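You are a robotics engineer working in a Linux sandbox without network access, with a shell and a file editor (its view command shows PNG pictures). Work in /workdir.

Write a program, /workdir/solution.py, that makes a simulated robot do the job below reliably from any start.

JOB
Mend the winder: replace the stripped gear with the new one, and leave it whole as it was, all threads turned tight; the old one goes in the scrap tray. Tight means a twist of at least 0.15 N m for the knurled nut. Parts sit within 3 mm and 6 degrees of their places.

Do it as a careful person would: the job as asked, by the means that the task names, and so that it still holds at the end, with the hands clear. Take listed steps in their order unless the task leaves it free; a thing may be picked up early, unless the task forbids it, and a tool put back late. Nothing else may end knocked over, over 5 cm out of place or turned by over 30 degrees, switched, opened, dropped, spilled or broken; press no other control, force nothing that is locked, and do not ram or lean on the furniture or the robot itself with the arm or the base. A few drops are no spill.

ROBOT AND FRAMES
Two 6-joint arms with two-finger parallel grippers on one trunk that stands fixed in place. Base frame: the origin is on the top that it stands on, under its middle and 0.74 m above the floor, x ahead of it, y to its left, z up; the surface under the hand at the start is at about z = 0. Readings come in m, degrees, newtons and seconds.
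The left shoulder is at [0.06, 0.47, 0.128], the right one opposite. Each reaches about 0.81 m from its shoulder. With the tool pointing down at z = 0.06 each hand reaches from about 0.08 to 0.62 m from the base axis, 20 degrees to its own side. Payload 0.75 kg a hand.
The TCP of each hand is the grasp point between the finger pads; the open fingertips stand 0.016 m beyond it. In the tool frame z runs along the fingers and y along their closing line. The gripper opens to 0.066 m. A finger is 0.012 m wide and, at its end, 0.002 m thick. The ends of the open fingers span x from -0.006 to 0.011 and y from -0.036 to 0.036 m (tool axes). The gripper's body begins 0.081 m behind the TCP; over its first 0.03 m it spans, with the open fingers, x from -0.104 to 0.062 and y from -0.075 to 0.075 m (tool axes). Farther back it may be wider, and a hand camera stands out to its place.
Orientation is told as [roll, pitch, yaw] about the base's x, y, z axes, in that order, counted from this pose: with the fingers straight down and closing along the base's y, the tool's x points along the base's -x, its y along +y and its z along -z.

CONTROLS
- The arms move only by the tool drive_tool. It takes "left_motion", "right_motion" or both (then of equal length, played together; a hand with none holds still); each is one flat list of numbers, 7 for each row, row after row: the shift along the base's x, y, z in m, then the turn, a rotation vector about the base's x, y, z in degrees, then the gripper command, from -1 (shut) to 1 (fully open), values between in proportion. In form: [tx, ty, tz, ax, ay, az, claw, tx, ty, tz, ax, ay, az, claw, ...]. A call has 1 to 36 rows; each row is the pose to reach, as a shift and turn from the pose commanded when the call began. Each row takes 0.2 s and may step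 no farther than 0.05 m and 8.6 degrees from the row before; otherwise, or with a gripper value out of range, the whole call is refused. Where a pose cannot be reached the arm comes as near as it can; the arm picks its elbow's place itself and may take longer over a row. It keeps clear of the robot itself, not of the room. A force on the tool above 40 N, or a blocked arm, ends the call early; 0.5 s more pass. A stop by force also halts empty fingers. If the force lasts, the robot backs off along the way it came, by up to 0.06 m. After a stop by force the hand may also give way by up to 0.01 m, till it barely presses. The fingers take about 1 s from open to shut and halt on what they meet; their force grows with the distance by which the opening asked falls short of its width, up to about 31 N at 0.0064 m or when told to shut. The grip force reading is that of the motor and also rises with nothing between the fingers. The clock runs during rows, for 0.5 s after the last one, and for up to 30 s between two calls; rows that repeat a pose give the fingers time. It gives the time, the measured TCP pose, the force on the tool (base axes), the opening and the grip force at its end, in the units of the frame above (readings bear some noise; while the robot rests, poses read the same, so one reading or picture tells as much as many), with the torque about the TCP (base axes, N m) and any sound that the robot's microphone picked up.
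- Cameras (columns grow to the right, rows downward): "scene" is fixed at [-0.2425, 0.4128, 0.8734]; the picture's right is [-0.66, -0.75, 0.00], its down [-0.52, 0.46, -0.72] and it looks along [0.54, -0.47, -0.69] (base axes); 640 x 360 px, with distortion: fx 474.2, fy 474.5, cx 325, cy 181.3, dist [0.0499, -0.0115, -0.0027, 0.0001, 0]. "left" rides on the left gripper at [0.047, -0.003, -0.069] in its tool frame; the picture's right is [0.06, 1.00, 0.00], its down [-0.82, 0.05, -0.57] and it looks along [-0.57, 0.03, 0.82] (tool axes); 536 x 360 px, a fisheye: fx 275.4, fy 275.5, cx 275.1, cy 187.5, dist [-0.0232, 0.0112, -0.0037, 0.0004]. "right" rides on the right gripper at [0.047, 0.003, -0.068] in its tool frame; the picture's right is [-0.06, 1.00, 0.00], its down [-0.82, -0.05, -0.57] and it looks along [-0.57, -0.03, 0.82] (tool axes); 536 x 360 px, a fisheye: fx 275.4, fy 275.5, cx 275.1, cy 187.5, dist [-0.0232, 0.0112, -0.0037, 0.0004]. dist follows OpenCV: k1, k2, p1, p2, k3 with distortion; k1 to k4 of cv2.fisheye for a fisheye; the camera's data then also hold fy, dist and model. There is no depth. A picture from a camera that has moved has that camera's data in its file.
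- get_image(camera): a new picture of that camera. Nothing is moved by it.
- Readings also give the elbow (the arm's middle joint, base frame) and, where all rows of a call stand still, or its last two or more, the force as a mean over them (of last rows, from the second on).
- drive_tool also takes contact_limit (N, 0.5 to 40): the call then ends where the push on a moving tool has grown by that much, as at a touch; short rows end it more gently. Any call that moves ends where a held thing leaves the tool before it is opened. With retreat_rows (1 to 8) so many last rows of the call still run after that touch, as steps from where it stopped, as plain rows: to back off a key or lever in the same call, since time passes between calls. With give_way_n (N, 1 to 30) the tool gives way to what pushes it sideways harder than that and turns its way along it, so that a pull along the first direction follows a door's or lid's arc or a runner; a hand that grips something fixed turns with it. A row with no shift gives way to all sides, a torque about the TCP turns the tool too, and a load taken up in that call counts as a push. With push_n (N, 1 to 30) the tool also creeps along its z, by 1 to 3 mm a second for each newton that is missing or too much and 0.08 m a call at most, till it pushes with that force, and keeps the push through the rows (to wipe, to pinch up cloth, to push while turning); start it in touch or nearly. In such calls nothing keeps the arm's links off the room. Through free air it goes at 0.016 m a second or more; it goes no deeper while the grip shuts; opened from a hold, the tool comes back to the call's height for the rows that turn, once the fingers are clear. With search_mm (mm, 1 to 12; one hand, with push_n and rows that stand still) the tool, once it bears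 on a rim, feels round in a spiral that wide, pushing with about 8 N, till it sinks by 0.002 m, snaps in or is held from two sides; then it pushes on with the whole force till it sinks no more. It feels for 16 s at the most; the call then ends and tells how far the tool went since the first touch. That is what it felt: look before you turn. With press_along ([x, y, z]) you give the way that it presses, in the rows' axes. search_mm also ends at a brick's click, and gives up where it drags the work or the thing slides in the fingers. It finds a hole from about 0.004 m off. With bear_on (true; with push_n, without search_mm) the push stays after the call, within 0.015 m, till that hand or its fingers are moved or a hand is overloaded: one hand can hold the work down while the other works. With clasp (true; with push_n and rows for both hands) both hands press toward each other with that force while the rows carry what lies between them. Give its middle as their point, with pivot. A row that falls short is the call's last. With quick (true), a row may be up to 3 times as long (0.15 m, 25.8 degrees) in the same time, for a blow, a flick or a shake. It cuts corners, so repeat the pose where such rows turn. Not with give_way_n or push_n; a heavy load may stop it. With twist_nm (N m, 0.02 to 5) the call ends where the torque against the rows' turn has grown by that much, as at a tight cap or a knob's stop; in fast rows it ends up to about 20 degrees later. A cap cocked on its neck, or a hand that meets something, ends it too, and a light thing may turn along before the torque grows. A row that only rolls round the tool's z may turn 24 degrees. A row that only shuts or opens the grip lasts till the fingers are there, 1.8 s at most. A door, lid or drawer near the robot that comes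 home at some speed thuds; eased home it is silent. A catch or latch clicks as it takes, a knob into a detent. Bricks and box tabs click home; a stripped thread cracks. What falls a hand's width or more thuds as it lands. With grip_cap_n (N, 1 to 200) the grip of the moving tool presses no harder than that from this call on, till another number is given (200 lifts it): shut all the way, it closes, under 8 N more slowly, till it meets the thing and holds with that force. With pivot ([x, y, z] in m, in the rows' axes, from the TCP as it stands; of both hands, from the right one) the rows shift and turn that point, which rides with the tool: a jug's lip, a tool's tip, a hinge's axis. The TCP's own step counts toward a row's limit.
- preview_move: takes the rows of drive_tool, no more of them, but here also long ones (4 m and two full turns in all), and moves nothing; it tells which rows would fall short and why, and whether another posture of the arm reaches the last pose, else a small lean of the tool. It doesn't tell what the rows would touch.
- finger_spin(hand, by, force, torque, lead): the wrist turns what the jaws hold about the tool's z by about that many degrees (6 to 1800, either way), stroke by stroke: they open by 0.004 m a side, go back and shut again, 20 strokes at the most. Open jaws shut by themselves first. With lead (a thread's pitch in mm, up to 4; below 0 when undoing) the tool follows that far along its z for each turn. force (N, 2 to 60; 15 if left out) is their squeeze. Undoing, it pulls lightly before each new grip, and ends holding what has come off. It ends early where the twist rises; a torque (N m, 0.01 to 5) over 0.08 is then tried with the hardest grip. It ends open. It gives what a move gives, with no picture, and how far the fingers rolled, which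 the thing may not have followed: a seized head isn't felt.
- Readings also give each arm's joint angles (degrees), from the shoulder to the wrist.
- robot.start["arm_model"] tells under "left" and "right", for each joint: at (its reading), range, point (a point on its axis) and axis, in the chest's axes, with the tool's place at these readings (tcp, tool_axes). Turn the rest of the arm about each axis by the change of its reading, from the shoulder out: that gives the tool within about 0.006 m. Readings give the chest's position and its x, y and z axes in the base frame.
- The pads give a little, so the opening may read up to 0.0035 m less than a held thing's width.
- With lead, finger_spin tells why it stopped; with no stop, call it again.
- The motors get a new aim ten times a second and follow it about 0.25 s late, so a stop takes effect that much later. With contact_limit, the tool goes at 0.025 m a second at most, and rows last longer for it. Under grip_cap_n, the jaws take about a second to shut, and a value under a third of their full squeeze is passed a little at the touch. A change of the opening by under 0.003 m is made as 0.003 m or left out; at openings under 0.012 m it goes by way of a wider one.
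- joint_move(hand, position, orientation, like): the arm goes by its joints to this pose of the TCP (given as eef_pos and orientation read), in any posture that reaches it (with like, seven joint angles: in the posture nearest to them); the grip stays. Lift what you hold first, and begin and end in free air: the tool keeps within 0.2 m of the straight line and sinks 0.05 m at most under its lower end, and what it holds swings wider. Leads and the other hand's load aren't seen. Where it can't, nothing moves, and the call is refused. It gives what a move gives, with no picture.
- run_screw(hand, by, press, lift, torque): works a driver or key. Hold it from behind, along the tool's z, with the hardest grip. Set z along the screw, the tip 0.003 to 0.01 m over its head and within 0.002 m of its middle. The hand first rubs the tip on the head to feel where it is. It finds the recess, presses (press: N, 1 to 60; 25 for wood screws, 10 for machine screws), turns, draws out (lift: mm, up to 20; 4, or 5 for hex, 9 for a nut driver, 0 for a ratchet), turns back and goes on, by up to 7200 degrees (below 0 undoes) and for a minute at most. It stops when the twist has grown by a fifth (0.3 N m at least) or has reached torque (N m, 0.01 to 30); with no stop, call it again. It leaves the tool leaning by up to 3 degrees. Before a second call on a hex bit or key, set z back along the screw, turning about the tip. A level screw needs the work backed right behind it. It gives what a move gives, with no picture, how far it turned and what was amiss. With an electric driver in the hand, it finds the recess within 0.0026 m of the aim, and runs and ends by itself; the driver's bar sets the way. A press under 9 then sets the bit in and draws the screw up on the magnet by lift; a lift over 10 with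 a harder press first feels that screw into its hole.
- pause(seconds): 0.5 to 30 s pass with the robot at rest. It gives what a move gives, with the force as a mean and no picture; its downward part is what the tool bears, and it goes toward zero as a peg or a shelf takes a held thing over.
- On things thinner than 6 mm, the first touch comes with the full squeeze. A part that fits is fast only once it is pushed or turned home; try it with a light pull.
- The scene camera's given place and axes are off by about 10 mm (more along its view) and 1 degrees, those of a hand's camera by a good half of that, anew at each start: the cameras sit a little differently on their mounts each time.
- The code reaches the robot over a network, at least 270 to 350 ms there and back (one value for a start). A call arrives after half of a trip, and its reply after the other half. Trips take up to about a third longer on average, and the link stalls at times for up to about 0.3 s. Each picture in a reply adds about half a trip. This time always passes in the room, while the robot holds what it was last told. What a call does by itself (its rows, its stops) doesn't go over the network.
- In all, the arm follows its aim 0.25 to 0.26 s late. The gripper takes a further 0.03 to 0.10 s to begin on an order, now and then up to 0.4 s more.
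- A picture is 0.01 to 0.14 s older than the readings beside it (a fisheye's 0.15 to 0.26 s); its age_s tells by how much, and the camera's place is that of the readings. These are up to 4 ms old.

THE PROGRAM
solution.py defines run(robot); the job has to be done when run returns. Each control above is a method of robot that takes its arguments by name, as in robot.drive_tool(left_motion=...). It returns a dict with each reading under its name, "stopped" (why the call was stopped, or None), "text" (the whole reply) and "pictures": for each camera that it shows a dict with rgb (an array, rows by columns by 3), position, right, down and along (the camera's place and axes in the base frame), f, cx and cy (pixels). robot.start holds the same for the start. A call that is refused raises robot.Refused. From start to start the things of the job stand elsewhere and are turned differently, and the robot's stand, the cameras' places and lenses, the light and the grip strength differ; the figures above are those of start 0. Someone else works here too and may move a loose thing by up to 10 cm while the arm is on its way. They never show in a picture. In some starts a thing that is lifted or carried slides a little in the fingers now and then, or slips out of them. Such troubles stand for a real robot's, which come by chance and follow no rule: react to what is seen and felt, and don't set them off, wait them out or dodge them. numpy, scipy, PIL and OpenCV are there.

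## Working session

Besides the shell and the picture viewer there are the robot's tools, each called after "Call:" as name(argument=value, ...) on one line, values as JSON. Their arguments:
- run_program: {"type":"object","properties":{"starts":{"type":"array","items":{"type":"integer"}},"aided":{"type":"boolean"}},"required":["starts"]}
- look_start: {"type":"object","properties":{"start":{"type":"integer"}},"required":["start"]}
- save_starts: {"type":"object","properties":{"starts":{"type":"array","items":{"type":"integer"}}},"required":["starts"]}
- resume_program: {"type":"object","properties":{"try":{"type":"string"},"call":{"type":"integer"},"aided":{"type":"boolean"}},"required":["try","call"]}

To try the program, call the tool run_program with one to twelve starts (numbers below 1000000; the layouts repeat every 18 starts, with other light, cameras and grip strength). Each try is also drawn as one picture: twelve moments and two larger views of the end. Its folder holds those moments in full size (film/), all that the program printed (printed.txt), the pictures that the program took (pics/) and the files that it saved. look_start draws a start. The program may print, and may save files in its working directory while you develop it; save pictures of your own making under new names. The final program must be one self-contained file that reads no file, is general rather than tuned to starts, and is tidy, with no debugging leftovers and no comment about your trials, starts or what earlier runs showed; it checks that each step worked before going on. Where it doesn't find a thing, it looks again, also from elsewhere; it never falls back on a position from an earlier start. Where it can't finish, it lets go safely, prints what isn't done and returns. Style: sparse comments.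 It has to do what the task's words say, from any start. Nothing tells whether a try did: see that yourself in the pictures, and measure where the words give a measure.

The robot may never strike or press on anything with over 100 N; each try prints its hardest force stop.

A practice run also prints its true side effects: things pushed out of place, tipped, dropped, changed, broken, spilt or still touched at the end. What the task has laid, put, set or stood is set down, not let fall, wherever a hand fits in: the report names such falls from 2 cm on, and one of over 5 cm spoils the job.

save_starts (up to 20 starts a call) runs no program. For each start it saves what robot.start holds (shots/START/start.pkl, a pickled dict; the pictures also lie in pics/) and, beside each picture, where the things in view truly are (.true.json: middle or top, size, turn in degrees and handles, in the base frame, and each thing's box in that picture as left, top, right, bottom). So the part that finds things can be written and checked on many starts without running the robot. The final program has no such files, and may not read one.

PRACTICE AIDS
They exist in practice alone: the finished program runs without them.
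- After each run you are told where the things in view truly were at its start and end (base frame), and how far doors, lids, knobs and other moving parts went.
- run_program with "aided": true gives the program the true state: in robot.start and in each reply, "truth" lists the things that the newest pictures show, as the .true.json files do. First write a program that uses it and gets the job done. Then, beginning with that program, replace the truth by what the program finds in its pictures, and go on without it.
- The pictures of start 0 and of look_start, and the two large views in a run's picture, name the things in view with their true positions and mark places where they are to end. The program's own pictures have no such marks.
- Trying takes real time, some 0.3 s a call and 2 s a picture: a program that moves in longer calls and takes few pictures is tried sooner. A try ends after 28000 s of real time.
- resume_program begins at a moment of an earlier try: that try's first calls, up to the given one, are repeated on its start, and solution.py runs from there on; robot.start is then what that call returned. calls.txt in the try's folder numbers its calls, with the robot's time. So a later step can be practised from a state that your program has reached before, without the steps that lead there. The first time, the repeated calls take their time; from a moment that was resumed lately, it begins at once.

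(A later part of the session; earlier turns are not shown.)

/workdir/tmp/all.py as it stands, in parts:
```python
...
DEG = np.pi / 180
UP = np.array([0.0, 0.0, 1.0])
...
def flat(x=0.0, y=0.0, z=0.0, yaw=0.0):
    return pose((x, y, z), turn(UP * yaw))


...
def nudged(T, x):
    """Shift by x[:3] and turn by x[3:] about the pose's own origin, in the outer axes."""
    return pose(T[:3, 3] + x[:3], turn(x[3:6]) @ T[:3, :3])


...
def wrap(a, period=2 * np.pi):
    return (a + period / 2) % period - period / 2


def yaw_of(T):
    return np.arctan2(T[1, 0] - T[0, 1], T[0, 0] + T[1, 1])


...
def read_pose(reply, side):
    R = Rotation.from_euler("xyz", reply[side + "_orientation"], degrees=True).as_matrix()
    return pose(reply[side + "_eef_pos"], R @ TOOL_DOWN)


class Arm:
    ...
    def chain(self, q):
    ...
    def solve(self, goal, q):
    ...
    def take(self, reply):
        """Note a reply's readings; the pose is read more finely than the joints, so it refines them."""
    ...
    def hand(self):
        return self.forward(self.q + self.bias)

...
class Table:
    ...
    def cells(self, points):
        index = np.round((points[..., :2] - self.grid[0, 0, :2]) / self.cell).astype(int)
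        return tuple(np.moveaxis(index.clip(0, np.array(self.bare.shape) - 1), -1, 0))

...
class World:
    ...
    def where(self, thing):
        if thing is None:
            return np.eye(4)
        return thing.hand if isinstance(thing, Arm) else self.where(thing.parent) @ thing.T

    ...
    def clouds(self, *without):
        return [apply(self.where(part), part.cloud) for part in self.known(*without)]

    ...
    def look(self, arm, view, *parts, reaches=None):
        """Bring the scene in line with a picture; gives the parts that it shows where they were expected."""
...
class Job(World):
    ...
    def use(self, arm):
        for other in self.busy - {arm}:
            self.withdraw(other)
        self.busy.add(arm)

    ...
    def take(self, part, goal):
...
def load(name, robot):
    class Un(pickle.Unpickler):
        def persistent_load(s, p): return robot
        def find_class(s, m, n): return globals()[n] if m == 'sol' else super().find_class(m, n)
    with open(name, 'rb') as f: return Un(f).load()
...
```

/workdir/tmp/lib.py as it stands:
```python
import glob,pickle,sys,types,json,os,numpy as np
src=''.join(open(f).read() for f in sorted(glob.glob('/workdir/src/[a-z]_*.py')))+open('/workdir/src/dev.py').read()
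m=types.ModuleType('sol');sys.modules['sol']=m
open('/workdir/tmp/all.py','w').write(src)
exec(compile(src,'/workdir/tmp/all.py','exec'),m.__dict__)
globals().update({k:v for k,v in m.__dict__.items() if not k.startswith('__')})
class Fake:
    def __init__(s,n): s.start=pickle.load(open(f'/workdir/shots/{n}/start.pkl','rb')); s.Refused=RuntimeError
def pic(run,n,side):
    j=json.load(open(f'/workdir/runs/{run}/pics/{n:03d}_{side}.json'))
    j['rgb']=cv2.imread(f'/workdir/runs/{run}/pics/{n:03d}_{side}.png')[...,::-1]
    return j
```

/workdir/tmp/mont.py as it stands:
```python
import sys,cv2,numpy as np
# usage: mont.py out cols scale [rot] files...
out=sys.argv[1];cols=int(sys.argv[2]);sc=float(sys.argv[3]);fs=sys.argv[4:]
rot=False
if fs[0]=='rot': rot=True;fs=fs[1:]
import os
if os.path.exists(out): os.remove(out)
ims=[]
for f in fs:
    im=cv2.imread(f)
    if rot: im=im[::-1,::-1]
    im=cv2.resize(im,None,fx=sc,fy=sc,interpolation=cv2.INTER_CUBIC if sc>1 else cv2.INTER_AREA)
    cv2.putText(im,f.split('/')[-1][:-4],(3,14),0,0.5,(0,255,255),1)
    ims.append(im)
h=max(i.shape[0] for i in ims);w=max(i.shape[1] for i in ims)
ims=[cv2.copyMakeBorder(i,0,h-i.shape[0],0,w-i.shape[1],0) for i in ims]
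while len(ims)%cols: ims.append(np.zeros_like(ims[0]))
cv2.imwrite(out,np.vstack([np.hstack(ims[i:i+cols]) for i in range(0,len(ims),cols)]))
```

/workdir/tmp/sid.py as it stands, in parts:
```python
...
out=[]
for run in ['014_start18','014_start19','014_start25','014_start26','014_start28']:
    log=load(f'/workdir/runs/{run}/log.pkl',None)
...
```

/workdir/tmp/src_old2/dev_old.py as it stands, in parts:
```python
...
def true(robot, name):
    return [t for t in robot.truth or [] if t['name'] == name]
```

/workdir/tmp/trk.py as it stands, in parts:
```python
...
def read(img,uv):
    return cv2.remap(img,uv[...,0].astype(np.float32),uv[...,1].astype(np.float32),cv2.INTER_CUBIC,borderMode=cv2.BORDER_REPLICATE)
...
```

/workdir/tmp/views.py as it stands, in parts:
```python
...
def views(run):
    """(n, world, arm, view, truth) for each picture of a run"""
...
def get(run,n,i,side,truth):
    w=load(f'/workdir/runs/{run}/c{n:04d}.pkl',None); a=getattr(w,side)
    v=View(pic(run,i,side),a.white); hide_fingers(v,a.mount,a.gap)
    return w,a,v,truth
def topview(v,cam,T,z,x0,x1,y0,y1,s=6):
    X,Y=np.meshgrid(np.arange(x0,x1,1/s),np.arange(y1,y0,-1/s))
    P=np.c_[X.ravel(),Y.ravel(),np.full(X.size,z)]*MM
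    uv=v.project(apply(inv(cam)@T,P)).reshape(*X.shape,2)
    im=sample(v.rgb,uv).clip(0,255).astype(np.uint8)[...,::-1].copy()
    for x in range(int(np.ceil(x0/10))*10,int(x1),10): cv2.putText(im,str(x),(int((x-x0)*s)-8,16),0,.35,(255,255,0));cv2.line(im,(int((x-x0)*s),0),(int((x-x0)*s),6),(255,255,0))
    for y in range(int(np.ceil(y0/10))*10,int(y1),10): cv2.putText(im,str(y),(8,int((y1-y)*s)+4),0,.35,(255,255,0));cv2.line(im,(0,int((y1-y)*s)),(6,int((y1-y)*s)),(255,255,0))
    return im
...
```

```bash
cd /workdir; cat > tmp/x.py <<'E'
from lib import *
np.set_printoptions(precision=2)
log=load('/workdir/runs/014_start28/log.pkl',None)
print([k for k in log[56][3].keys()])
for n,name,k,r in log[52:70]:
    print(n,name[:5],r.get('clock'),r.get('right_joint angles'),r.get('right_eef_pos'),r.get('left_joint angles'),r.get('left_eef_pos'))
print(open('/workdir/runs/014_start28/calls.txt').read().split('\n')[52:70])
E
PYTHONPATH=$PYTHONPATH:tmp python tmp/x.py
```

```text
['stopped', 'text', 'taken', 'truth']
53 drive 97.4 [73.2, 7.2, 0.0, 113.8, -2.3, 56.1, 157.6] [0.1714, -0.123, 0.0643] [5.1, -21.2, 0.0, 101.5, -2.3, 99.5, 4.8] [0.3036, 0.4562, 0.28]
54 drive 99.2 [73.3, 7.2, 0.0, 113.9, -2.3, 55.7, 157.4] [0.1714, -0.1225, 0.0638] [5.1, -21.2, 0.0, 101.5, -2.3, 99.5, 4.8] [0.3036, 0.4562, 0.28]
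55 drive 101.0 [73.3, 6.7, 0.0, 113.7, -2.7, 56.5, 158.0] [0.1724, -0.1239, 0.0683] [5.1, -21.2, 0.0, 101.5, -2.3, 99.5, 4.8] [0.3036, 0.4562, 0.28]
56 drive 108.6 [73.6, 6.7, 0.0, 113.3, -2.8, 56.3, 159.1] [0.1716, -0.1205, 0.07] [5.1, -21.1, 0.0, 101.5, -2.3, 99.5, 4.8] [0.3036, 0.4562, 0.28]
57 get_i None None None None None
58 drive 110.9 [73.6, 7.6, 0.0, 113.4, -3.2, 56.2, 159.8] [0.1723, -0.1223, 0.0635] [5.1, -21.1, 0.0, 101.5, -2.3, 99.5, 4.8] [0.3036, 0.4562, 0.28]
59 drive 112.7 [73.6, 7.2, 0.0, 113.2, -3.1, 56.8, 158.5] [0.1719, -0.1222, 0.0672] [5.1, -21.1, 0.0, 101.5, -2.3, 99.5, 4.8] [0.3036, 0.4562, 0.28]
60 drive 120.5 [73.6, 6.9, 0.0, 112.9, -3.3, 56.8, 159.3] [0.1726, -0.1205, 0.0702] [5.1, -21.1, 0.0, 101.5, -2.3, 99.5, 4.8] [0.3036, 0.4562, 0.28]
61 get_i None None None None None
62 drive 122.9 [73.6, 7.1, 0.0, 113.4, -3.2, 57.0, 159.8] [0.1714, -0.1238, 0.0667] [5.1, -21.1, 0.0, 101.5, -2.3, 99.5, 4.8] [0.3036, 0.4562, 0.28]
63 drive 124.7 [73.6, 7.4, 0.0, 113.4, -3.3, 56.7, 159.1] [0.172, -0.1234, 0.0645] [5.1, -21.1, 0.0, 101.5, -2.3, 99.5, 4.8] [0.3036, 0.4562, 0.28]
64 drive 132.3 [73.7, 7.6, 0.0, 113.4, -3.4, 56.5, 159.6] [0.1716, -0.1229, 0.0636] [5.1, -21.1, 0.0, 101.5, -2.3, 99.5, 4.8] [0.3036, 0.4563, 0.28]
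65 get_i None None None None None
66 drive 134.6 [73.5, 7.2, 0.0, 113.1, -2.5, 56.4, 159.0] [0.1712, -0.1198, 0.0678] [5.1, -21.1, 0.0, 101.5, -2.3, 99.5, 4.8] [0.3036, 0.4563, 0.28]
67 drive 136.4 [73.4, 6.8, 0.0, 113.6, -3.2, 56.8, 159.4] [0.1724, -0.1247, 0.0677] [5.1, -21.1, 0.0, 101.5, -2.3, 99.5, 4.8] [0.3036, 0.4563, 0.28]
68 drive 144.3 [73.5, 6.4, 0.0, 114.0, -3.3, 56.9, 159.9] [0.172, -0.1269, 0.069] [5.1, -21.1, 0.0, 101.5, -2.3, 99.5, 4.8] [0.3036, 0.4563, 0.28]
69 get_i None None None None None
70 drive 152.5 [73.5, 6.4, 0.0, 113.8, -3.3, 56.9, 159.4] [0.1722, -0.1256, 0.0695] [5.1, -21.1, 0.0, 101.5, -2.3, 99.5, 4.8] [0.3036, 0.4563, 0.2799]
['53 97.4 s drive_tool', '54 99.2 s drive_tool', '55 101.0 s drive_tool', '56 108.6 s drive_tool', '57 108.9 s get_image', '58 110.9 s drive_tool', '59 112.7 s drive_tool', '60 120.5 s drive_tool', '61 120.8 s get_image', '62 122.9 s drive_tool', '63 124.7 s drive_tool', '64 132.3 s drive_tool', '65 132.5 s get_image', '66 134.6 s drive_tool', '67 136.4 s drive_tool', '68 144.3 s drive_tool', '69 144.6 s get_image', '70 152.5 s drive_tool']
```

```bash
cd /workdir; cat > tmp/x.py <<'E'
from lib import *
import matplotlib; matplotlib.use('Agg'); import matplotlib.pyplot as plt
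E
PYTHONPATH=$PYTHONPATH:tmp python tmp/x.py; cat > tmp/x.py <<'E'
from lib import *
np.set_printoptions(precision=2)
D=pickle.load(open('/workdir/tmp/sid.pkl','rb'))
# first segment only (command known), small forces
for run in ['014_start19','014_start26']:
  for side in ('right','left'):
    S=[d for d in D if d['run']==run and d['side']==side and d['seg']==0 and abs(d['F'][2])<5]
    print(run,side,len(S))
    for j in range(6):
        rows=[]
        for d in S:
            a=np.r_[d['aim0'][j],d['aims'][:,j]]/DEG
            # last monotone run length
            da=np.diff(a); k=np.flatnonzero(abs(da)>0.01)
            if len(k)==0: rows.append((0,0,(d['aim0'][j]-d['q0'][j])/DEG,(d['aims'][-1,j]-d['q'][j])/DEG,len(da)));continue
            s=np.sign(da[k[-1]]);i=k[-1]
            while i>=0 and da[i]*s>=-0.01: i-=1
            rows.append((a[-1]-a[i+1],len(da)-1-k[-1],(d['aim0'][j]-d['q0'][j])/DEG,(d['aims'][-1,j]-d['q'][j])/DEG,len(da)))
        R=np.array(rows);up,dn,z=R[:,0]>2.5,R[:,0]<-2.5,R[:,0]==0
        t=' j%d up %.2f±%.2f (%d) dn %.2f±%.2f (%d)'%(j,R[up,3].mean(),R[up,3].std(),up.sum(),R[dn,3].mean(),R[dn,3].std(),dn.sum())
        if z.sum()>5:
            p=np.polyfit(R[z,2],R[z,3],1); t+=' | still n=%d e1=%.2f*e0+%.2f res %.2f, dq sd %.2f'%(z.sum(),*p,(R[z,3]-np.polyval(p,R[z,2])).std(),(R[z,3]-R[z,2]).std())
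        print(t)
E
PYTHONPATH=$PYTHONPATH:tmp python tmp/x.py 2>&1 | grep -v -i warn
```

```text
  t=' j%d up %.2f±%.2f (%d) dn %.2f±%.2f (%d)'%(j,R[up,3].mean(),R[up,3].std(),up.sum(),R[dn,3].mean(),R[dn,3].std(),dn.sum())
  ret = ret.dtype.type(ret / rcount)
  ret = _var(a, axis=axis, dtype=dtype, out=out, ddof=ddof,
  arrmean = um.true_divide(arrmean, div, out=arrmean,
  ret = ret.dtype.type(ret / rcount)
014_start19 right 118
 j0 up 0.11±0.09 (12) dn -0.14±0.14 (9) | still n=72 e1=0.74*e0+0.00 res 0.09, dq sd 0.09
 j1 up -0.21±0.17 (21) dn -1.28±0.56 (10) | still n=28 e1=0.91*e0+-0.09 res 0.05, dq sd 0.07
 j2 up -0.18±0.23 (15) dn -1.10±0.22 (18) | still n=27 e1=0.79*e0+-0.11 res 0.07, dq sd 0.09
 j3 up nan±nan (0) dn nan±nan (0) | still n=27 e1=0.59*e0+0.01 res 0.13, dq sd 0.16
 j4 up 0.02±0.18 (17) dn -0.03±0.22 (19) | still n=21 e1=0.07*e0+-0.07 res 0.18, dq sd 0.28
 j5 up 0.78±0.23 (24) dn 0.35±0.21 (15) | still n=30 e1=0.76*e0+0.08 res 0.12, dq sd 0.14
014_start19 left 120
 j0 up 0.19±0.07 (10) dn -0.41±0.17 (6) | still n=84 e1=0.97*e0+0.03 res 0.24, dq sd 0.24
 j1 up -0.19±0.21 (13) dn -1.31±0.44 (9) | still n=52 e1=0.81*e0+-0.17 res 0.11, dq sd 0.15
 j2 up -0.04±0.28 (10) dn -1.02±0.23 (11) | still n=53 e1=0.76*e0+-0.08 res 0.12, dq sd 0.14
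 j3 up 0.22±0.00 (1) dn 0.09±0.00 (1) | still n=26 e1=0.44*e0+0.03 res 0.10, dq sd 0.13
 j4 up -0.06±0.23 (14) dn -0.17±0.26 (11) | still n=15 e1=0.71*e0+-0.02 res 0.12, dq sd 0.13
 j5 up 0.16±0.19 (22) dn -0.44±0.22 (14) | still n=32 e1=0.60*e0+-0.09 res 0.13, dq sd 0.17
014_start26 right 149
 j0 up 0.15±0.19 (13) dn -0.34±0.32 (11) | still n=90 e1=0.79*e0+0.01 res 0.19, dq sd 0.19
 j1 up -0.28±0.23 (26) dn -1.48±0.53 (14) | still n=43 e1=0.85*e0+-0.15 res 0.10, dq sd 0.12
 j2 up -0.28±0.36 (19) dn -1.02±0.22 (21) | still n=32 e1=0.71*e0+-0.17 res 0.09, dq sd 0.13
 j3 up 0.04±0.02 (2) dn 0.08±0.00 (1) | still n=35 e1=0.11*e0+0.03 res 0.13, dq sd 0.19
 j4 up 0.14±0.24 (19) dn 0.11±0.33 (21) | still n=19 e1=0.62*e0+0.01 res 0.21, dq sd 0.23
 j5 up 0.38±0.25 (28) dn -0.41±0.24 (13) | still n=37 e1=0.59*e0+0.02 res 0.10, dq sd 0.17
014_start26 left 34
 j0 up 0.16±0.20 (4) dn 0.07±0.32 (2) | still n=23 e1=0.88*e0+0.00 res 0.05, dq sd 0.06
 j1 up -0.24±0.15 (3) dn -1.94±0.90 (3)
 j2 up 0.04±0.74 (5) dn -1.17±0.70 (5)
 j3 up nan±nan (0) dn nan±nan (0) | still n=8 e1=0.79*e0+-0.07 res 0.09, dq sd 0.10
 j4 up 0.21±0.20 (5) dn -0.25±0.34 (7)
 j5 up 0.12±0.31 (4) dn -0.36±0.21 (2) | still n=6 e1=0.19*e0+0.02 res 0.08, dq sd 0.19Traceback (most recent call last):
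  File "/workdir/tmp/x.py", line 2, in <module>
    import matplotlib; matplotlib.use('Agg'); import matplotlib.pyplot as plt
    ^^^^^^^^^^^^^^^^^
ModuleNotFoundError: No module named 'matplotlib'
```

```bash
cd /workdir; cat > tmp/x.py <<'E'
from lib import *
log=load('/workdir/runs/014_start19/log.pkl',None)
idx=[i for i,e in enumerate(log) if e[1]=='finger_spin']
print([log[i][0] for i in idx])
shown=set()
for i in idx:
  for n,name,k,r in log[i-7:i+2]:
    if n in shown: continue
    shown.add(n)
    s='left' if ('left_motion' in k or k.get('hand')=='left' or k.get('camera')=='left') else 'right'
    ts=[(round(t['centre'][2]*1000),t['yaw']) for t in r.get('truth') or [] if t['name']=='knurled nut' and t['centre'][2]>.04]
    wy=[t['yaw'] for t in r.get('truth') or [] if t['name']=='yarn winder']
    print(n,name[:6],s[0],len(k.get(s+'_motion',[]))//7,r.get('clock'),'j7',r.get(s+'_joint angles',[0]*7)[6],'g',r.get(s+'_finger_gap'),'Tz',r.get(s+'_ft_torque',[0]*3)[2],ts,wy,r.get('fingers rolled',''),r.get('strokes',''),(r['stopped'] or '')[:50])
E
PYTHONPATH=$PYTHONPATH:tmp python tmp/x.py; ls runs/014_start19 | grep -v "pkl\|jpg"; cat runs/014_start19/printed.txt | head
```

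```text
[317, 374, 378]
310 drive_ l 5 617.2 j7 158.5 g 0.0367 Tz 0.03 [(58, -131.0)] [-80.0]   
311 drive_ l 17 621.7 j7 -159.8 g 0.0245 Tz 0.04 [(57, -87.0)] [-79.0]   
312 drive_ l 1 622.9 j7 -159.8 g 0.0374 Tz 0.05 [(57, -87.0)] [-79.0]   
313 drive_ l 15 626.7 j7 159.3 g 0.0374 Tz -0.01 [(57, -87.0)] [-79.0]   
314 get_im l 0 None j7 0 g None Tz 0 [(57, -87.0)] [-79.0]   
315 drive_ l 17 631.5 j7 -131.0 g 0.0248 Tz -0.11 [(56, -19.0)] [-79.0]   stopped in row 17 (left hand): the torque grew by 
316 drive_ l 1 632.7 j7 -130.4 g 0.0367 Tz -0.05 [(56, -19.0)] [-79.0]   
317 finger l 0 664.0 j7 -33.9 g 0.059 Tz -0.02 [(56, -19.0)] [-79.0] 67.0 3 the twist at the wrist rose to the torque asked fo
318 get_im l 0 None j7 0 g None Tz 0 [(56, -19.0)] [-79.0]   
367 get_im r 0 None j7 0 g None Tz 0 [(56, -19.0), (58, -49.0)] [-79.0]   
368 drive_ r 5 764.0 j7 -160.5 g 0.0367 Tz 0.02 [(56, -19.0), (58, -49.0)] [-79.0]   
369 drive_ r 17 769.2 j7 158.8 g 0.0245 Tz 0.09 [(56, -19.0), (57, -10.0)] [-79.0]   
370 drive_ r 1 770.4 j7 158.9 g 0.0374 Tz 0.03 [(56, -19.0), (57, -10.0)] [-79.0]   
371 drive_ r 15 774.2 j7 -160.3 g 0.0374 Tz -0.06 [(56, -19.0), (57, -10.0)] [-79.0]   
372 get_im r 0 None j7 0 g None Tz 0 [(56, -19.0), (57, -10.0)] [-79.0]   
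373 drive_ r 5 776.5 j7 -160.1 g 0.0374 Tz 0.02 [(56, -19.0), (57, -10.0)] [-79.0]   
374 finger r 0 805.9 j7 -30.8 g 0.0299 Tz -0.05 [(56, -19.0), (56, 63.0)] [-79.0] 310.0 2 the grip shut on nothing
375 get_im r 0 None j7 0 g None Tz 0 [(56, -19.0), (56, 63.0)] [-79.0]   
376 drive_ r 5 808.4 j7 -32.8 g 0.0295 Tz -0.01 [(56, -19.0), (56, 63.0)] [-79.0]   
377 drive_ r 5 810.2 j7 -31.1 g 0.0295 Tz 0.01 [(56, -19.0), (56, 63.0)] [-79.0]   
378 finger r 0 841.6 j7 61.9 g 0.0583 Tz -0.03 [(56, -19.0), (56, 58.0)] [-79.0] 84.0 4 the twist at the wrist rose to the torque asked fo
379 get_im r 0 None j7 0 g None Tz 0 [(56, -19.0), (56, 58.0)] [-79.0]   
calls.txt
dev.txt
film
film.png
pics
printed.txt
solution.py
The winder is mended.
```

```bash
cd /workdir; cat > tmp/sid2.py <<'E'
from lib import *
from scipy.optimize import least_squares
np.set_printoptions(precision=3)
D=pickle.load(open('/workdir/tmp/sid.pkl','rb'))
arms={}
for d in D:
    k=(d['run'],d['side'])
    if k not in arms: arms[k]=getattr(load(f"/workdir/runs/{d['run']}/step00.pkl",None),d['side'])
    a=arms[k]
    def feat(q):
        T,p,ax=a.chain(q);u=np.cross(ax[1],UP)
        return np.array([(p[2]-p[1])@u,(p[4]-p[2])@u,(T[:3,3]-p[4])@u])
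    d['f0'],d['f1']=feat(d['q0']),feat(d['q'])
lim={'014_start18':180,'014_start25':265,'014_start26':286,'014_start28':75,'014_start19':999}
S=[d for d in D if d['seg']==0 and d['n']<lim[d['run']]]
keys=sorted({(d['run'],d['side']) for d in S})
for i,d in enumerate(S):
    d['free']=abs(d['F'][2])<4.5 and d['grip']>0 and len(d['aims'])>1 and len(d['aims'])!=32
    d['k']=keys.index((d['run'],d['side']))
print(len(S),sum(d['free'] for d in S),np.array([d['f1'] for d in S]).mean(0),np.array([d['f1'] for d in S]).std(0))
U=[d for d in S if d['free']]
N=max(len(d['aims']) for d in U)
A=np.array([np.vstack([d['aim0'],d['aims'],np.tile(d['aims'][-1],(N-len(d['aims']),1))]) for d in U])/DEG
L=np.array([len(d['aims']) for d in U]);Q0=np.array([d['q0'] for d in U])/DEG;Q=np.array([d['q'] for d in U])/DEG
F0=np.array([d['f0'] for d in U]);F1=np.array([d['f1'] for d in U]);K=np.array([d['k'] for d in U])
def sim(p,j):
    off=p[8:][K]
    q=Q0[:,j].copy()
    for i in range(1,N+1):
        t=np.minimum(i/L,1)[:,None];F=F0+(F1-F0)*t
        load=F[:,1]+F[:,0]*p[5]+F[:,2]*p[6] if j==1 else F[:,1]+F[:,2]*p[6] if j==2 else F[:,2]
        sag=p[0]+p[1]*load+off;f=p[2]+p[3]*abs(load)
        e=A[:,i,j]-sag-q
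        over=e-np.clip(e,-f,f)
        q=np.where(i<=L,q+over*(1-p[7])+(e-over)*p[4],q)
    e=A[:,N,j]-sag-q
    return q+(e-np.clip(e,-f,f))*(1-p[7]**2.5)
for j in range(6):
    p0=np.r_[0,0,.3,0,.03,1,0.5,0.1,np.zeros(len(keys))]
    r=least_squares(lambda p:np.r_[sim(p,j)-Q[:,j],p[8:]*.3,(p[:8]-p0[:8])*[.01,.03,.01,.03,.1,.05,.05,.3]],p0,loss='soft_l1',f_scale=.15,bounds=(np.r_[[-9]*7,0,[-9]*len(keys)],9))
    e=sim(r.x,j)-Q[:,j];big=abs(Q-Q0)[:,j]>3
    print(j,'sag %.2f%+.2f*l f %.2f%+.2f*l rho %.3f w %.2f %.2f lag %.2f'%tuple(r.x[:8]),'off',r.x[8:].round(2),'sd big %.2f small %.2f'%(e[big].std(),e[~big].std()))
E
PYTHONPATH=$PYTHONPATH:tmp python tmp/sid2.py
```

```text
725 296 [0.14  0.273 0.004] [0.08  0.023 0.019]
0 sag 0.01-2.53*l f 0.26-0.75*l rho 0.022 w 1.00 0.50 lag 0.01 off [ 0.55 -0.11 -0.12 -0.02 -0.12 -0.05  0.    0.01 -0.02  0.05] sd big 0.26 small 0.07
1 sag 0.52-3.47*l f -0.12+2.05*l rho 0.010 w 0.74 0.13 lag 0.14 off [ 0.71 -0.08 -0.08 -0.08  0.04 -0.07 -0.09 -0.13  0.19 -0.12] sd big 0.22 small 0.15
2 sag -0.33-1.46*l f 0.36+0.31*l rho 0.063 w 1.00 0.64 lag 0.16 off [-0.74  0.21  0.25  0.07  0.28  0.15  0.02  0.09 -0.98  0.06] sd big 0.42 small 0.23
3 sag 0.02+5.08*l f 0.08+3.13*l rho -0.001 w 1.00 0.50 lag 0.01 off [-0.01 -0.02  0.03 -0.06  0.31  0.   -0.13 -0.03  0.03 -0.07] sd big 0.24 small 0.16
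4 sag 0.02-2.37*l f 0.20+3.42*l rho 0.453 w 1.00 0.50 lag 0.14 off [ 0.22 -0.2  -0.15 -0.01 -0.28 -0.07 -0.07  0.1   0.66  0.05] sd big 0.26 small 0.21
5 sag -0.01+9.00*l f 0.42-0.63*l rho 0.106 w 1.00 0.50 lag 0.00 off [-0.31 -0.1  -0.1   0.54  0.14  0.28 -0.04 -0.09 -0.34  0.13] sd big 0.24 small 0.22
```

```bash
cd /workdir; cat > tmp/x.py <<'E'
from lib import *
np.set_printoptions(precision=2)
D=pickle.load(open('/workdir/tmp/sid.pkl','rb'))
lim={'014_start18':180,'014_start25':265,'014_start26':286,'014_start28':75,'014_start19':999}
S=[d for d in D if d['n']<lim[d['run']] and abs(d['F'][2])<4.5]
def span(d): return np.abs(np.vstack([d['aims']])-d['aim0']).max(0)/DEG
for name,sel in [('jaws open only',lambda d:len(d['aims'])==1 and span(d).max()<.01 and d['grip']>-.5),
   ('roll-back 15',lambda d:len(d['aims'])==15 and span(d)[:5].max()<.03),
   ('5 rows tiny(<.3)',lambda d:len(d['aims'])<=5 and .01<span(d).max()<.6),
   ('5 rows small(<2)',lambda d:len(d['aims'])<=5 and .6<span(d).max()<2),
   ('5 rows mid',lambda d:len(d['aims'])<=9 and 2<span(d).max()<8)]:
    T=[d for d in S if sel(d)]
    print(name,len(T))
    for j in range(6):
        x=np.array([[(d['aims'][-1,j]-d['aim0'][j])/DEG,(d['q'][j]-d['q0'][j])/DEG,span(d)[j]] for d in T])
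        z=x[:,2]<.03
        print('  j%d'%j,'still n=%d sd %.2f'%(z.sum(),x[z,1].std()) if z.sum()>3 else '', '| moved n=%d slope %.2f sd %.2f'%((~z).sum(),np.polyfit(x[~z,0],x[~z,1],1)[0],(x[~z,1]-np.polyval(np.polyfit(x[~z,0],x[~z,1],1),x[~z,0])).std()) if (~z).sum()>3 else '',end='')
    print()
E
PYTHONPATH=$PYTHONPATH:tmp python tmp/x.py
```

```text
jaws open only 50
  j0 still n=50 sd 0.14   j1 still n=50 sd 0.05   j2 still n=50 sd 0.05   j3 still n=50 sd 0.15   j4 still n=50 sd 0.22   j5 still n=50 sd 0.19 
roll-back 15 0Traceback (most recent call last):
  File "/workdir/tmp/x.py", line 16, in <module>
    z=x[:,2]<.03
      ~^^^^^
IndexError: too many indices for array: array is 1-dimensional, but 2 were indexed
```

```bash
cd /workdir; sed -i "s/span(d)\[:5\].max()<.03/np.abs(d['aims'][-1]-d['aim0'])[:5].max()<.001 and span(d)[5]>100/; s/    print(name,len(T))/    print(name,len(T))\n    if not T: continue/" tmp/x.py; PYTHONPATH=$PYTHONPATH:tmp python tmp/x.py | tail -8; cat > tmp/x2.py <<'E'
from lib import *
np.set_printoptions(precision=2)
D=pickle.load(open('/workdir/tmp/sid.pkl','rb'))
for d in D:
    if d['run']=='014_start19' and d['side']=='right' and 335<=d['n']<=373:
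        print(d['n'],len(d['aims']),'daim',((d['aims'][-1]-d['aim0'])/DEG)[:5],'aim-q',((d['aims'][-1]-d['q'])/DEG),'g%.0f'%(d['gap']*1e3))
E
PYTHONPATH=$PYTHONPATH:tmp python tmp/x2.py
```

```text
roll-back 15 12
  j0 still n=6 sd 0.12 | moved n=6 slope 2549.00 sd 0.13  j1 still n=6 sd 0.07 | moved n=6 slope -524.32 sd 0.04  j2  | moved n=12 slope 8.32 sd 0.09  j3  | moved n=12 slope -0.85 sd 0.21  j4  | moved n=12 slope 73.12 sd 0.16  j5  | moved n=12 slope -13.53 sd 0.31
5 rows tiny(<.3) 13
  j0 still n=11 sd 0.05   j1 still n=10 sd 0.14   j2 still n=8 sd 0.15 | moved n=5 slope 1.22 sd 0.18  j3  | moved n=10 slope 0.44 sd 0.17  j4  | moved n=13 slope 0.84 sd 0.28  j5 still n=8 sd 0.09 | moved n=5 slope 0.05 sd 0.03
5 rows small(<2) 270
  j0 still n=181 sd 0.05 | moved n=89 slope 0.59 sd 0.14  j1 still n=99 sd 0.16 | moved n=171 slope 0.21 sd 0.30  j2 still n=95 sd 0.19 | moved n=175 slope 0.59 sd 0.34  j3 still n=44 sd 0.14 | moved n=226 slope 0.79 sd 0.20  j4 still n=19 sd 0.24 | moved n=251 slope 0.87 sd 0.34  j5 still n=67 sd 0.20 | moved n=203 slope 0.55 sd 0.30
5 rows mid 138
  j0 still n=79 sd 0.06 | moved n=59 slope 0.86 sd 0.40  j1  | moved n=138 slope 0.78 sd 0.66  j2  | moved n=137 slope 0.89 sd 0.45  j3 still n=42 sd 0.13 | moved n=96 slope 0.85 sd 0.25  j4  | moved n=137 slope 1.00 sd 0.34  j5 still n=30 sd 0.12 | moved n=108 slope 0.88 sd 0.34
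336 4 daim [ 0.13  0.6   1.76 -0.53 -1.39] aim-q [-0.23 -0.05 -0.46  0.04  0.31  0.82] g24
337 3 daim [ 0.    0.17  0.16  0.09 -0.31] aim-q [-0.23  0.15 -0.35  0.13  0.09  0.75] g24
338 2 daim [ 0.13 -0.85 -0.56  0.18  0.35] aim-q [-0.09 -0.7  -0.91  0.31  0.44  0.23] g24
340 1 daim [ 0.  0. -0. -0.  0.] aim-q [-0.09 -0.7  -0.85  0.09  0.13  0.32] g37
341 9 daim [ 0.   -0.06  0.09 -0.02 -0.12] aim-q [-0.01 -0.74 -0.79 -0.22  0.17  0.59] g37
343 5 daim [ 0.    1.17  0.86 -0.02 -0.53] aim-q [ 0.01 -0.16 -0.37 -0.55  0.17  1.05] g37
344 5 daim [ 0.   -0.   -0.   -0.69  0.  ] aim-q [ 0.04 -0.21 -0.4  -0.32 -0.01  1.09] g37
345 17 daim [-0.02  0.   -0.01  0.04  0.  ] aim-q [-0.09 -0.28 -0.59 -0.29  0.28  0.95] g24
346 1 daim [-0.  0. -0. -0.  0.] aim-q [-0.08 -0.3  -0.57 -0.11  0.17  0.51] g37
347 15 daim [ 0.02 -0.    0.01 -0.03 -0.  ] aim-q [ 0.49 -0.33 -0.65 -0.19  0.08  0.71] g37
349 5 daim [ 0.12 -1.73  0.47  0.35 -0.67] aim-q [ 0.54 -1.29 -0.5  -0.25  0.24  1.05] g37
350 5 daim [-0.    0.    0.    0.85 -0.07] aim-q [ 0.46 -1.31 -0.46 -0.32 -0.07  0.55] g37
351 17 daim [-0.02  0.   -0.01  0.04  0.  ] aim-q [ 0.31 -1.19 -0.69  0.28  0.4   0.94] g25
352 1 daim [-0.  0. -0. -0.  0.] aim-q [ 0.28 -1.21 -0.69  0.05 -0.01  0.58] g37
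353 15 daim [ 0.02 -0.    0.01 -0.04 -0.  ] aim-q [ 0.11 -1.14 -0.68 -0.33 -0.02  0.61] g37
355 5 daim [ 0.08  0.   -0.   -1.25 -0.6 ] aim-q [ 0.19 -1.1  -0.7  -0.51 -0.03  1.1 ] g37
356 17 daim [-0.02  0.   -0.01  0.04  0.  ] aim-q [-0.07 -0.97 -0.99 -0.13  0.46  1.12] g24
357 1 daim [-0.  0. -0. -0.  0.] aim-q [-0.06 -0.99 -0.92 -0.12 -0.35  0.88] g37
358 15 daim [ 0.02 -0.    0.01 -0.04 -0.  ] aim-q [ 0.04 -0.94 -0.91 -0.33 -0.05  0.52] g37
360 17 daim [-0.02  0.   -0.01  0.04  0.  ] aim-q [ 0.02 -0.91 -1.01 -0.13  0.18  1.17] g25
361 1 daim [-0.  0. -0. -0.  0.] aim-q [ 0.02 -0.91 -0.88 -0.32 -0.32  1.16] g37
362 15 daim [ 0.02 -0.    0.01 -0.04 -0.  ] aim-q [ 0.02 -0.93 -0.8  -0.25 -0.06  0.35] g37
364 17 daim [-0.02  0.   -0.01  0.04  0.  ] aim-q [-0.08 -0.92 -0.86 -0.03  0.1   0.94] g24
365 1 daim [-0.  0. -0. -0.  0.] aim-q [ 0.04 -0.87 -0.9  -0.36 -0.15  0.98] g37
366 15 daim [ 0.02 -0.    0.01 -0.04 -0.  ] aim-q [ 0.06 -0.89 -0.82 -0.24 -0.03  0.51] g37
368 5 daim [ 0.14  1.14  0.55 -0.01 -0.5 ] aim-q [ 0.16 -0.1  -0.45 -0.3   0.16  0.54] g37
369 17 daim [-0.02  0.   -0.01  0.04  0.  ] aim-q [ 0.05 -0.31 -0.58  0.02  0.07  1.19] g24
370 1 daim [-0.  0. -0. -0.  0.] aim-q [ 0.16 -0.34 -0.57 -0.03  0.07  1.05] g37
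371 15 daim [ 0.02 -0.    0.01 -0.04 -0.  ] aim-q [ 0.05 -0.3  -0.61 -0.36  0.1   0.32] g37
373 5 daim [ 0.14 -1.34 -0.96 -0.58  0.6 ] aim-q [ 0.28 -1.47 -1.31 -0.32  0.3   1.08] g37
```

```bash
cd /workdir; cat > tmp/x.py <<'E'
from lib import *
np.set_printoptions(precision=2)
# after each stop, assume command = read pose; show how far aim-q is from the fitted model on later free moves
def model(a,q):
    T,p,ax=a.chain(q);u=np.cross(ax[1],UP);F=np.array([(p[2]-p[1])@u,(p[4]-p[2])@u,(T[:3,3]-p[4])@u])
    l=F[1]+.74*F[0]+.13*F[2];m=F[1]+.64*F[2]
    return np.array([0,.45-3.47*l,-.18-1.46*m,0,-2.4*F[2],0]),np.array([.2,-.12+2.05*l,.44,.08,.05,.35])
for run in ['014_start19','014_start25','014_start26','014_start28']:
    log=load(f'/workdir/runs/{run}/log.pkl',None); w=load(f'/workdir/runs/{run}/step00.pkl',None)
    for side in('left','right'):
        a=getattr(w,side); res=[]; head='start'
        def flush():
            if len(res)>2: print(run[-2:],side[0],head,len(res),np.median(res,0),'sag',model(a,a.q)[0][1:3])
        for n,name,k,r in log:
            if name=='drive_tool' and side+'_motion' in k:
                m=np.array(k[side+'_motion']).reshape(-1,7); q0=a.q.copy();aims=[a.aim]
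                for row in m:
                    T=nudged(a.command,np.r_[row[:3],row[3:6]*DEG]); a.aim=a.solve(T,a.aim);aims.append(a.aim)
                a.command=T; a.take(r)
                if not r['stopped']:
                    if abs(r[side+'_wrist_force'][2])<4.5 and len(res)<14:
                        s,f=model(a,a.q);e=(q0-a.q)*0
                        for aim in aims: 
                            pass
                        lead=np.clip((aims[0]-q0)/DEG-s,-f,f)
                        for u,v in zip(aims,aims[1:]): lead=np.clip(lead+(v-u)/DEG,-f,f)
                        res.append((a.aim-a.q)/DEG-s-lead)
                    continue
                why=r['stopped'].split(': ')[1][:18]
            elif name=='finger_spin' and k['hand']==side: a.take(r);why='spin'
            else: continue
            flush();res=[];head='%d %s'%(n,why)
            a.command=read_pose(r,side);a.aim=a.solve(a.command,a.q)
        flush()
E
PYTHONPATH=$PYTHONPATH:tmp python tmp/x.py
```

```text
19 l start 14 [-0.   -0.04  0.07 -0.01  0.01 -0.1 ] sag [-0.83 -0.57]
19 l 317 spin 14 [-0.05 -0.32  2.14  1.08 -2.13  1.71] sag [-0.43 -0.61]
19 r start 14 [-0.03  0.01 -0.    0.05 -0.1   0.33] sag [-0.84 -0.58]
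19 r 378 spin 14 [ 0.93  0.37  0.9  -1.32 -0.79  1.94] sag [-0.44 -0.62]
25 l start 14 [-0.15  0.11  0.14  0.56 -0.34  0.6 ] sag [-0.42 -0.61]
25 r start 14 [-0.01 -0.01 -0.    0.01 -0.06  0.19] sag [-0.41 -0.5 ]
25 r 90 the held thing lef 14 [-0.01  0.18  0.44  0.13  0.12 -0.13] sag [-1.03 -0.61]
25 r 262 the held thing lef 6 [ 0.1  -0.65  2.88 -0.18 -3.6   0.  ] sag [-1.07 -0.59]
26 l start 14 [ 0.02 -0.03  0.07 -0.1  -0.09 -0.03] sag [-0.43 -0.61]
26 r start 14 [-0.03 -0.09  0.01  0.08  0.15 -0.  ] sag [-0.54 -0.56]
26 r 298 the force on the t 14 [ 0.45  0.18  0.59 -0.99 -1.11  0.61] sag [-0.81 -0.57]
28 l start 3 [-0.03  0.29 -1.24  0.05  0.79 -0.41] sag [-0.44 -0.61]
28 r start 14 [-0.06 -0.03 -0.1   0.   -0.08  0.02] sag [-0.69 -0.56]
28 r 80 the held thing lef 6 [-0.62 -0.3   1.33  1.32 -1.25 -1.39] sag [-0.67 -0.58]
28 r 89 the held thing lef 14 [-0.63  0.32  1.    1.41 -1.36 -1.48] sag [-0.65 -0.57]
```

```bash
cd /workdir; grep -n "picture" runs/014_start19/dev.txt | awk '$2>=170 && $2<=216 {print $2,$5,$8,$9,$10,$11}' | tr '\n' ';'; cat > tmp/x.py <<'E'
from views import *
ims=[]
V=views('014_start19')
for n in [int(a) for a in sys.argv[1:]]:
    w,a,v,truth=get(*V[n]); w.look(a,v)
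    cam=a.hand@a.mount
    g=w.new if n>176 else w.old
    T=w.where(g); T=flat(*T[:3,3],yaw_of(T))
    ims.append(topview(v,cam,T,8,-32,32,-32,32,6))
cv2.imwrite('tmp/a.png',np.vstack([np.hstack(ims[:4]),np.hstack(ims[4:8])]))
E
```

```text
172 right [ 262.2 -336.9 62.2]/33;175 right [227.5 -11.3 122.4]/10 lean;178 left [278.8 230. 62.8]/-48 lean;180 left [277.6 231.3 30.4]/-46 lean;185 left [273.2 233.5 30.5]/-39 lean;187 left [272.7 234.2 49.3]/-38 lean;189 left [230.3 -17.5 102.7]/-70 lean;191 left [227.7 -17.5 74.2]/-70 lean;195 left [229.8 -15.6 71.9]/-70 lean;199 left [228.8 -15. 72.5]/-71 lean;204 left [229.8 -17.5 57.7]/-70 lean;213 left [229.8 -16.6 76.8]/-71 lean;
```

```bash
cd /workdir; PYTHONPATH=$PYTHONPATH:tmp python tmp/x.py 178 180 185 189 195 204 213 156 && echo ok
```

```text
Traceback (most recent call last):
  File "/workdir/tmp/x.py", line 5, in <module>
    w,a,v,truth=get(*V[n]); w.look(a,v)
                     ~^^^
KeyError: 156
```

```bash
cd /workdir; PYTHONPATH=$PYTHONPATH:tmp python tmp/x.py 178 180 185 189 195 204 213 172 && echo ok
```

```text
ok
```

View /workdir/tmp/a.png

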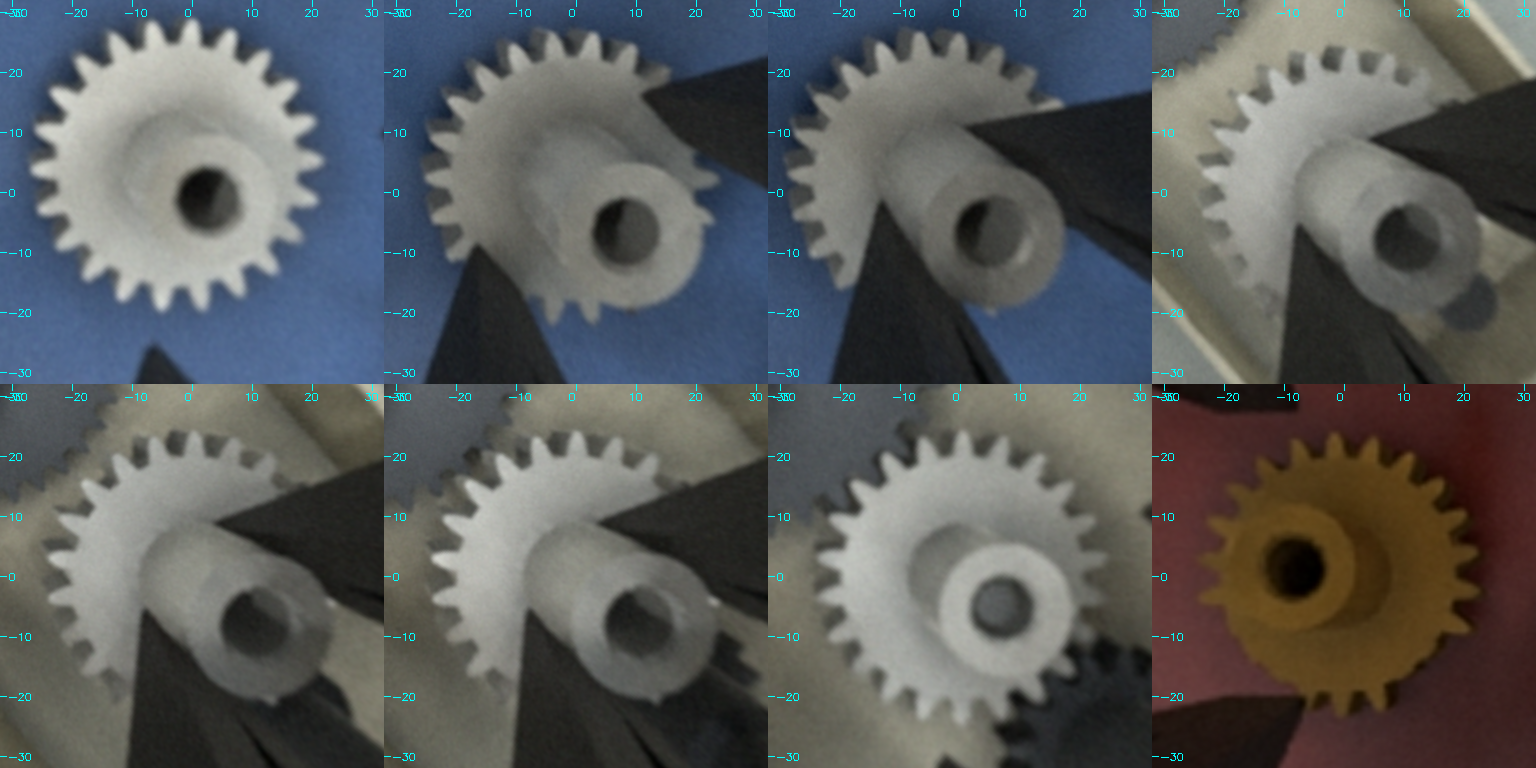

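```bash
cd /workdir; PYTHONPATH=$PYTHONPATH:tmp python tmp/mont.py tmp/a.png 2 0.7 runs/014_start26/s0278.jpg runs/014_start26/s0285.jpg; for r in 18 19 25 26; do echo; echo $r; grep -A1 "look .* nut" runs/014_start$r/dev.txt | grep -v "^--" | paste - - | grep -E "nut: true \[[^]]* (5[5-9]|[6-9][0-9])\. *\]" | sed -E 's/^ *([0-9]+) .*look (.).* (c)(o|r)[a-z]* nut: .*err \[ *([-0-9.]+) +([-0-9.]+) +([-0-9.]+) *\].*/\1\2\4:\7/' | tr '\n' ' ' | cut -c1-900; done
```

```text
18
53ro:-0.1 55ro:-0.1 57ro:-0.2 60ro:-0.3 64ro:-0.5 67ro:-0.5 69ro:0.3 71ro:0.2 73ro:-0.3 75ro:-0.1 77ro:-0.2 79ro:-0.8 89rr:-0.1 91rr:-0.1 93rr:0.7 97rr:0.4 100rr:0.3 104rr:1. 108rr:0.7 112rr:0.3 116rr:0.2 120rr:0. 124rr:-0.6 126rr:-0.9 

19
50ro:-0.1 52ro:-0.1 55ro:0.2 58ro:0.1 61ro:-0. 65ro:-0.1 68ro:0.8 72ro:0.6 76ro:0.1 79ro:0.3 82ro:0.3 84ro:0. 96lr:-0.1 98lr:-0.1 100lr:-0. 103lr:0.3 106lr:0.1 110lr:-0.9 110lr:-2.2 114lr:-2.2 114lr:-0.1 118lr:-0.4 120lr:-0.3 123lr:-0.3 127lr:0.1 129lr:0.1 259lr:-0.1 261lr:-0.2 265lr:-0.8 269lr:-0.7 273lr:-0.2 279lr:0.5 282lr:0.9 287lr:1.4 293lr:2.3 298lr:2.3 303lr:1.4 308lr:1.3 314lr:1.1 318lr:1.6 333ro:0.8 335ro:0.9 339ro:0.9 342ro:1.2 348ro:1. 354ro:1. 359ro:1. 363ro:-0.1 367ro:-0. 372ro:0.2 375ro:-0. 379ro:0.4 

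25
51ro:-0.1 53ro:-0.1 58ro:-0.1 62ro:-0.1 66ro:-0.2 70ro:-0.3 73ro:0.7 77ro:0.6 80ro:0.2 83ro:0.3 87ro:0. 89ro:0.6 112rr:-0.1 114rr:-0.1 118rr:0.2 121rr:-0.8 125rr:-0.4 128rr:0.8 131rr:0.6 134rr:0.1 136rr:0.3 140rr:0.2 143rr:0.4 145rr:-0.9 

26
51ro:-0.1 53ro:-0.1 58ro:-0.2 60ro:-0.2 62ro:-0.3 64ro:-0.3 66ro:0.4 68ro:0.3 70ro:-0.2 72ro:-0.1 74ro:0. 76ro:0.3 86rr:-0.1 88rr:-0.1 90rr:0.5 94rr:-0. 98rr:-0.2 102rr:-0.1 105rr:0.8 108rr:1.4 112rr:1.2 116rr:1.2 119rr:1.5 121rr:1.2 276rr:3.2 278rr:3.3 282rr:2.8 285rr:1.8 291rr:2.8 291rr:2.8 297rr:2.8 297rr:1.7 302rr:1.7 302rr:0.6 304rr:0.8 306rr:1.4 310rr:1.8 313rr:0.7 317rr:2. 319rr:2. 322rr:2. 326rr:1.1 330rr:1.1 
```

View /workdir/tmp/a.png

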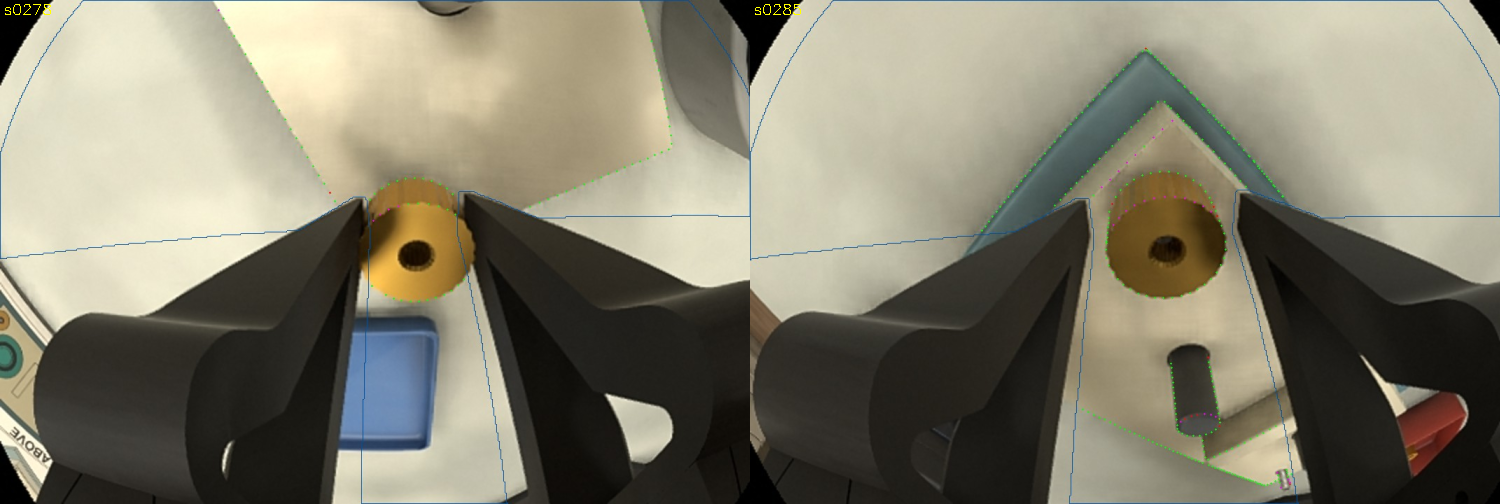

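```bash
cd /workdir; cat > tmp/x.py <<'E'
from lib import *
ims=[]
for run in ['014_start18','014_start19','014_start25','014_start26']:
    w=load(f'/workdir/runs/{run}/step01.pkl',None);t=w.table
    im=np.zeros((*t.bare.shape,3),np.uint8)+60;im[t.bare]=(0,200,0);im[t.taken]=(0,0,220);im[t.bare&t.taken]=(0,200,220)
    for c in w.clouds(): im[t.cells(c)]=(255,80,0)
    ims.append(cv2.resize(im[:150][::-1,::-1][:,20:-20],None,fx=3,fy=3,interpolation=0))
cv2.imwrite('tmp/a.png',np.vstack([np.hstack(ims[:2]),np.hstack(ims[2:])]))
s=Fake(0).start;print(s['arm_model']['right']['range'],s['arm_model']['left']['range'])
out=[]
for n in range(18):
    J=[t for f in glob.glob(f'shots/{n}/pics/*scene*.true.json') for t in (lambda j:j if isinstance(j,list) else j.get('things'))(json.load(open(f)))]
    g=lambda name:next((t for t in J if t['name']==name),None)
    wv,c=g('yarn winder'),g('winder crank')
    key='yaw' if 'yaw' in wv else 'turn'
    out.append((round(wrap((c[key]-wv[key])*DEG)/DEG) if c else None))
print(out)
E
PYTHONPATH=$PYTHONPATH:tmp python tmp/x.py
```

```text
[[-175.0, 175.0], [-104.0, 70.0], [0.0, 0.0], [2.0, 178.0], [-175.0, 175.0], [-105.0, 126.0], [-175.0, 175.0]] [[-175.0, 175.0], [-104.0, 70.0], [0.0, 0.0], [2.0, 178.0], [-175.0, 175.0], [-105.0, 126.0], [-175.0, 175.0]]
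[0, 0, 0, 0, 0, 0, 0, 0, 0, 0, 0, 0, 0, 0, 0, 0, 0, 0]
```

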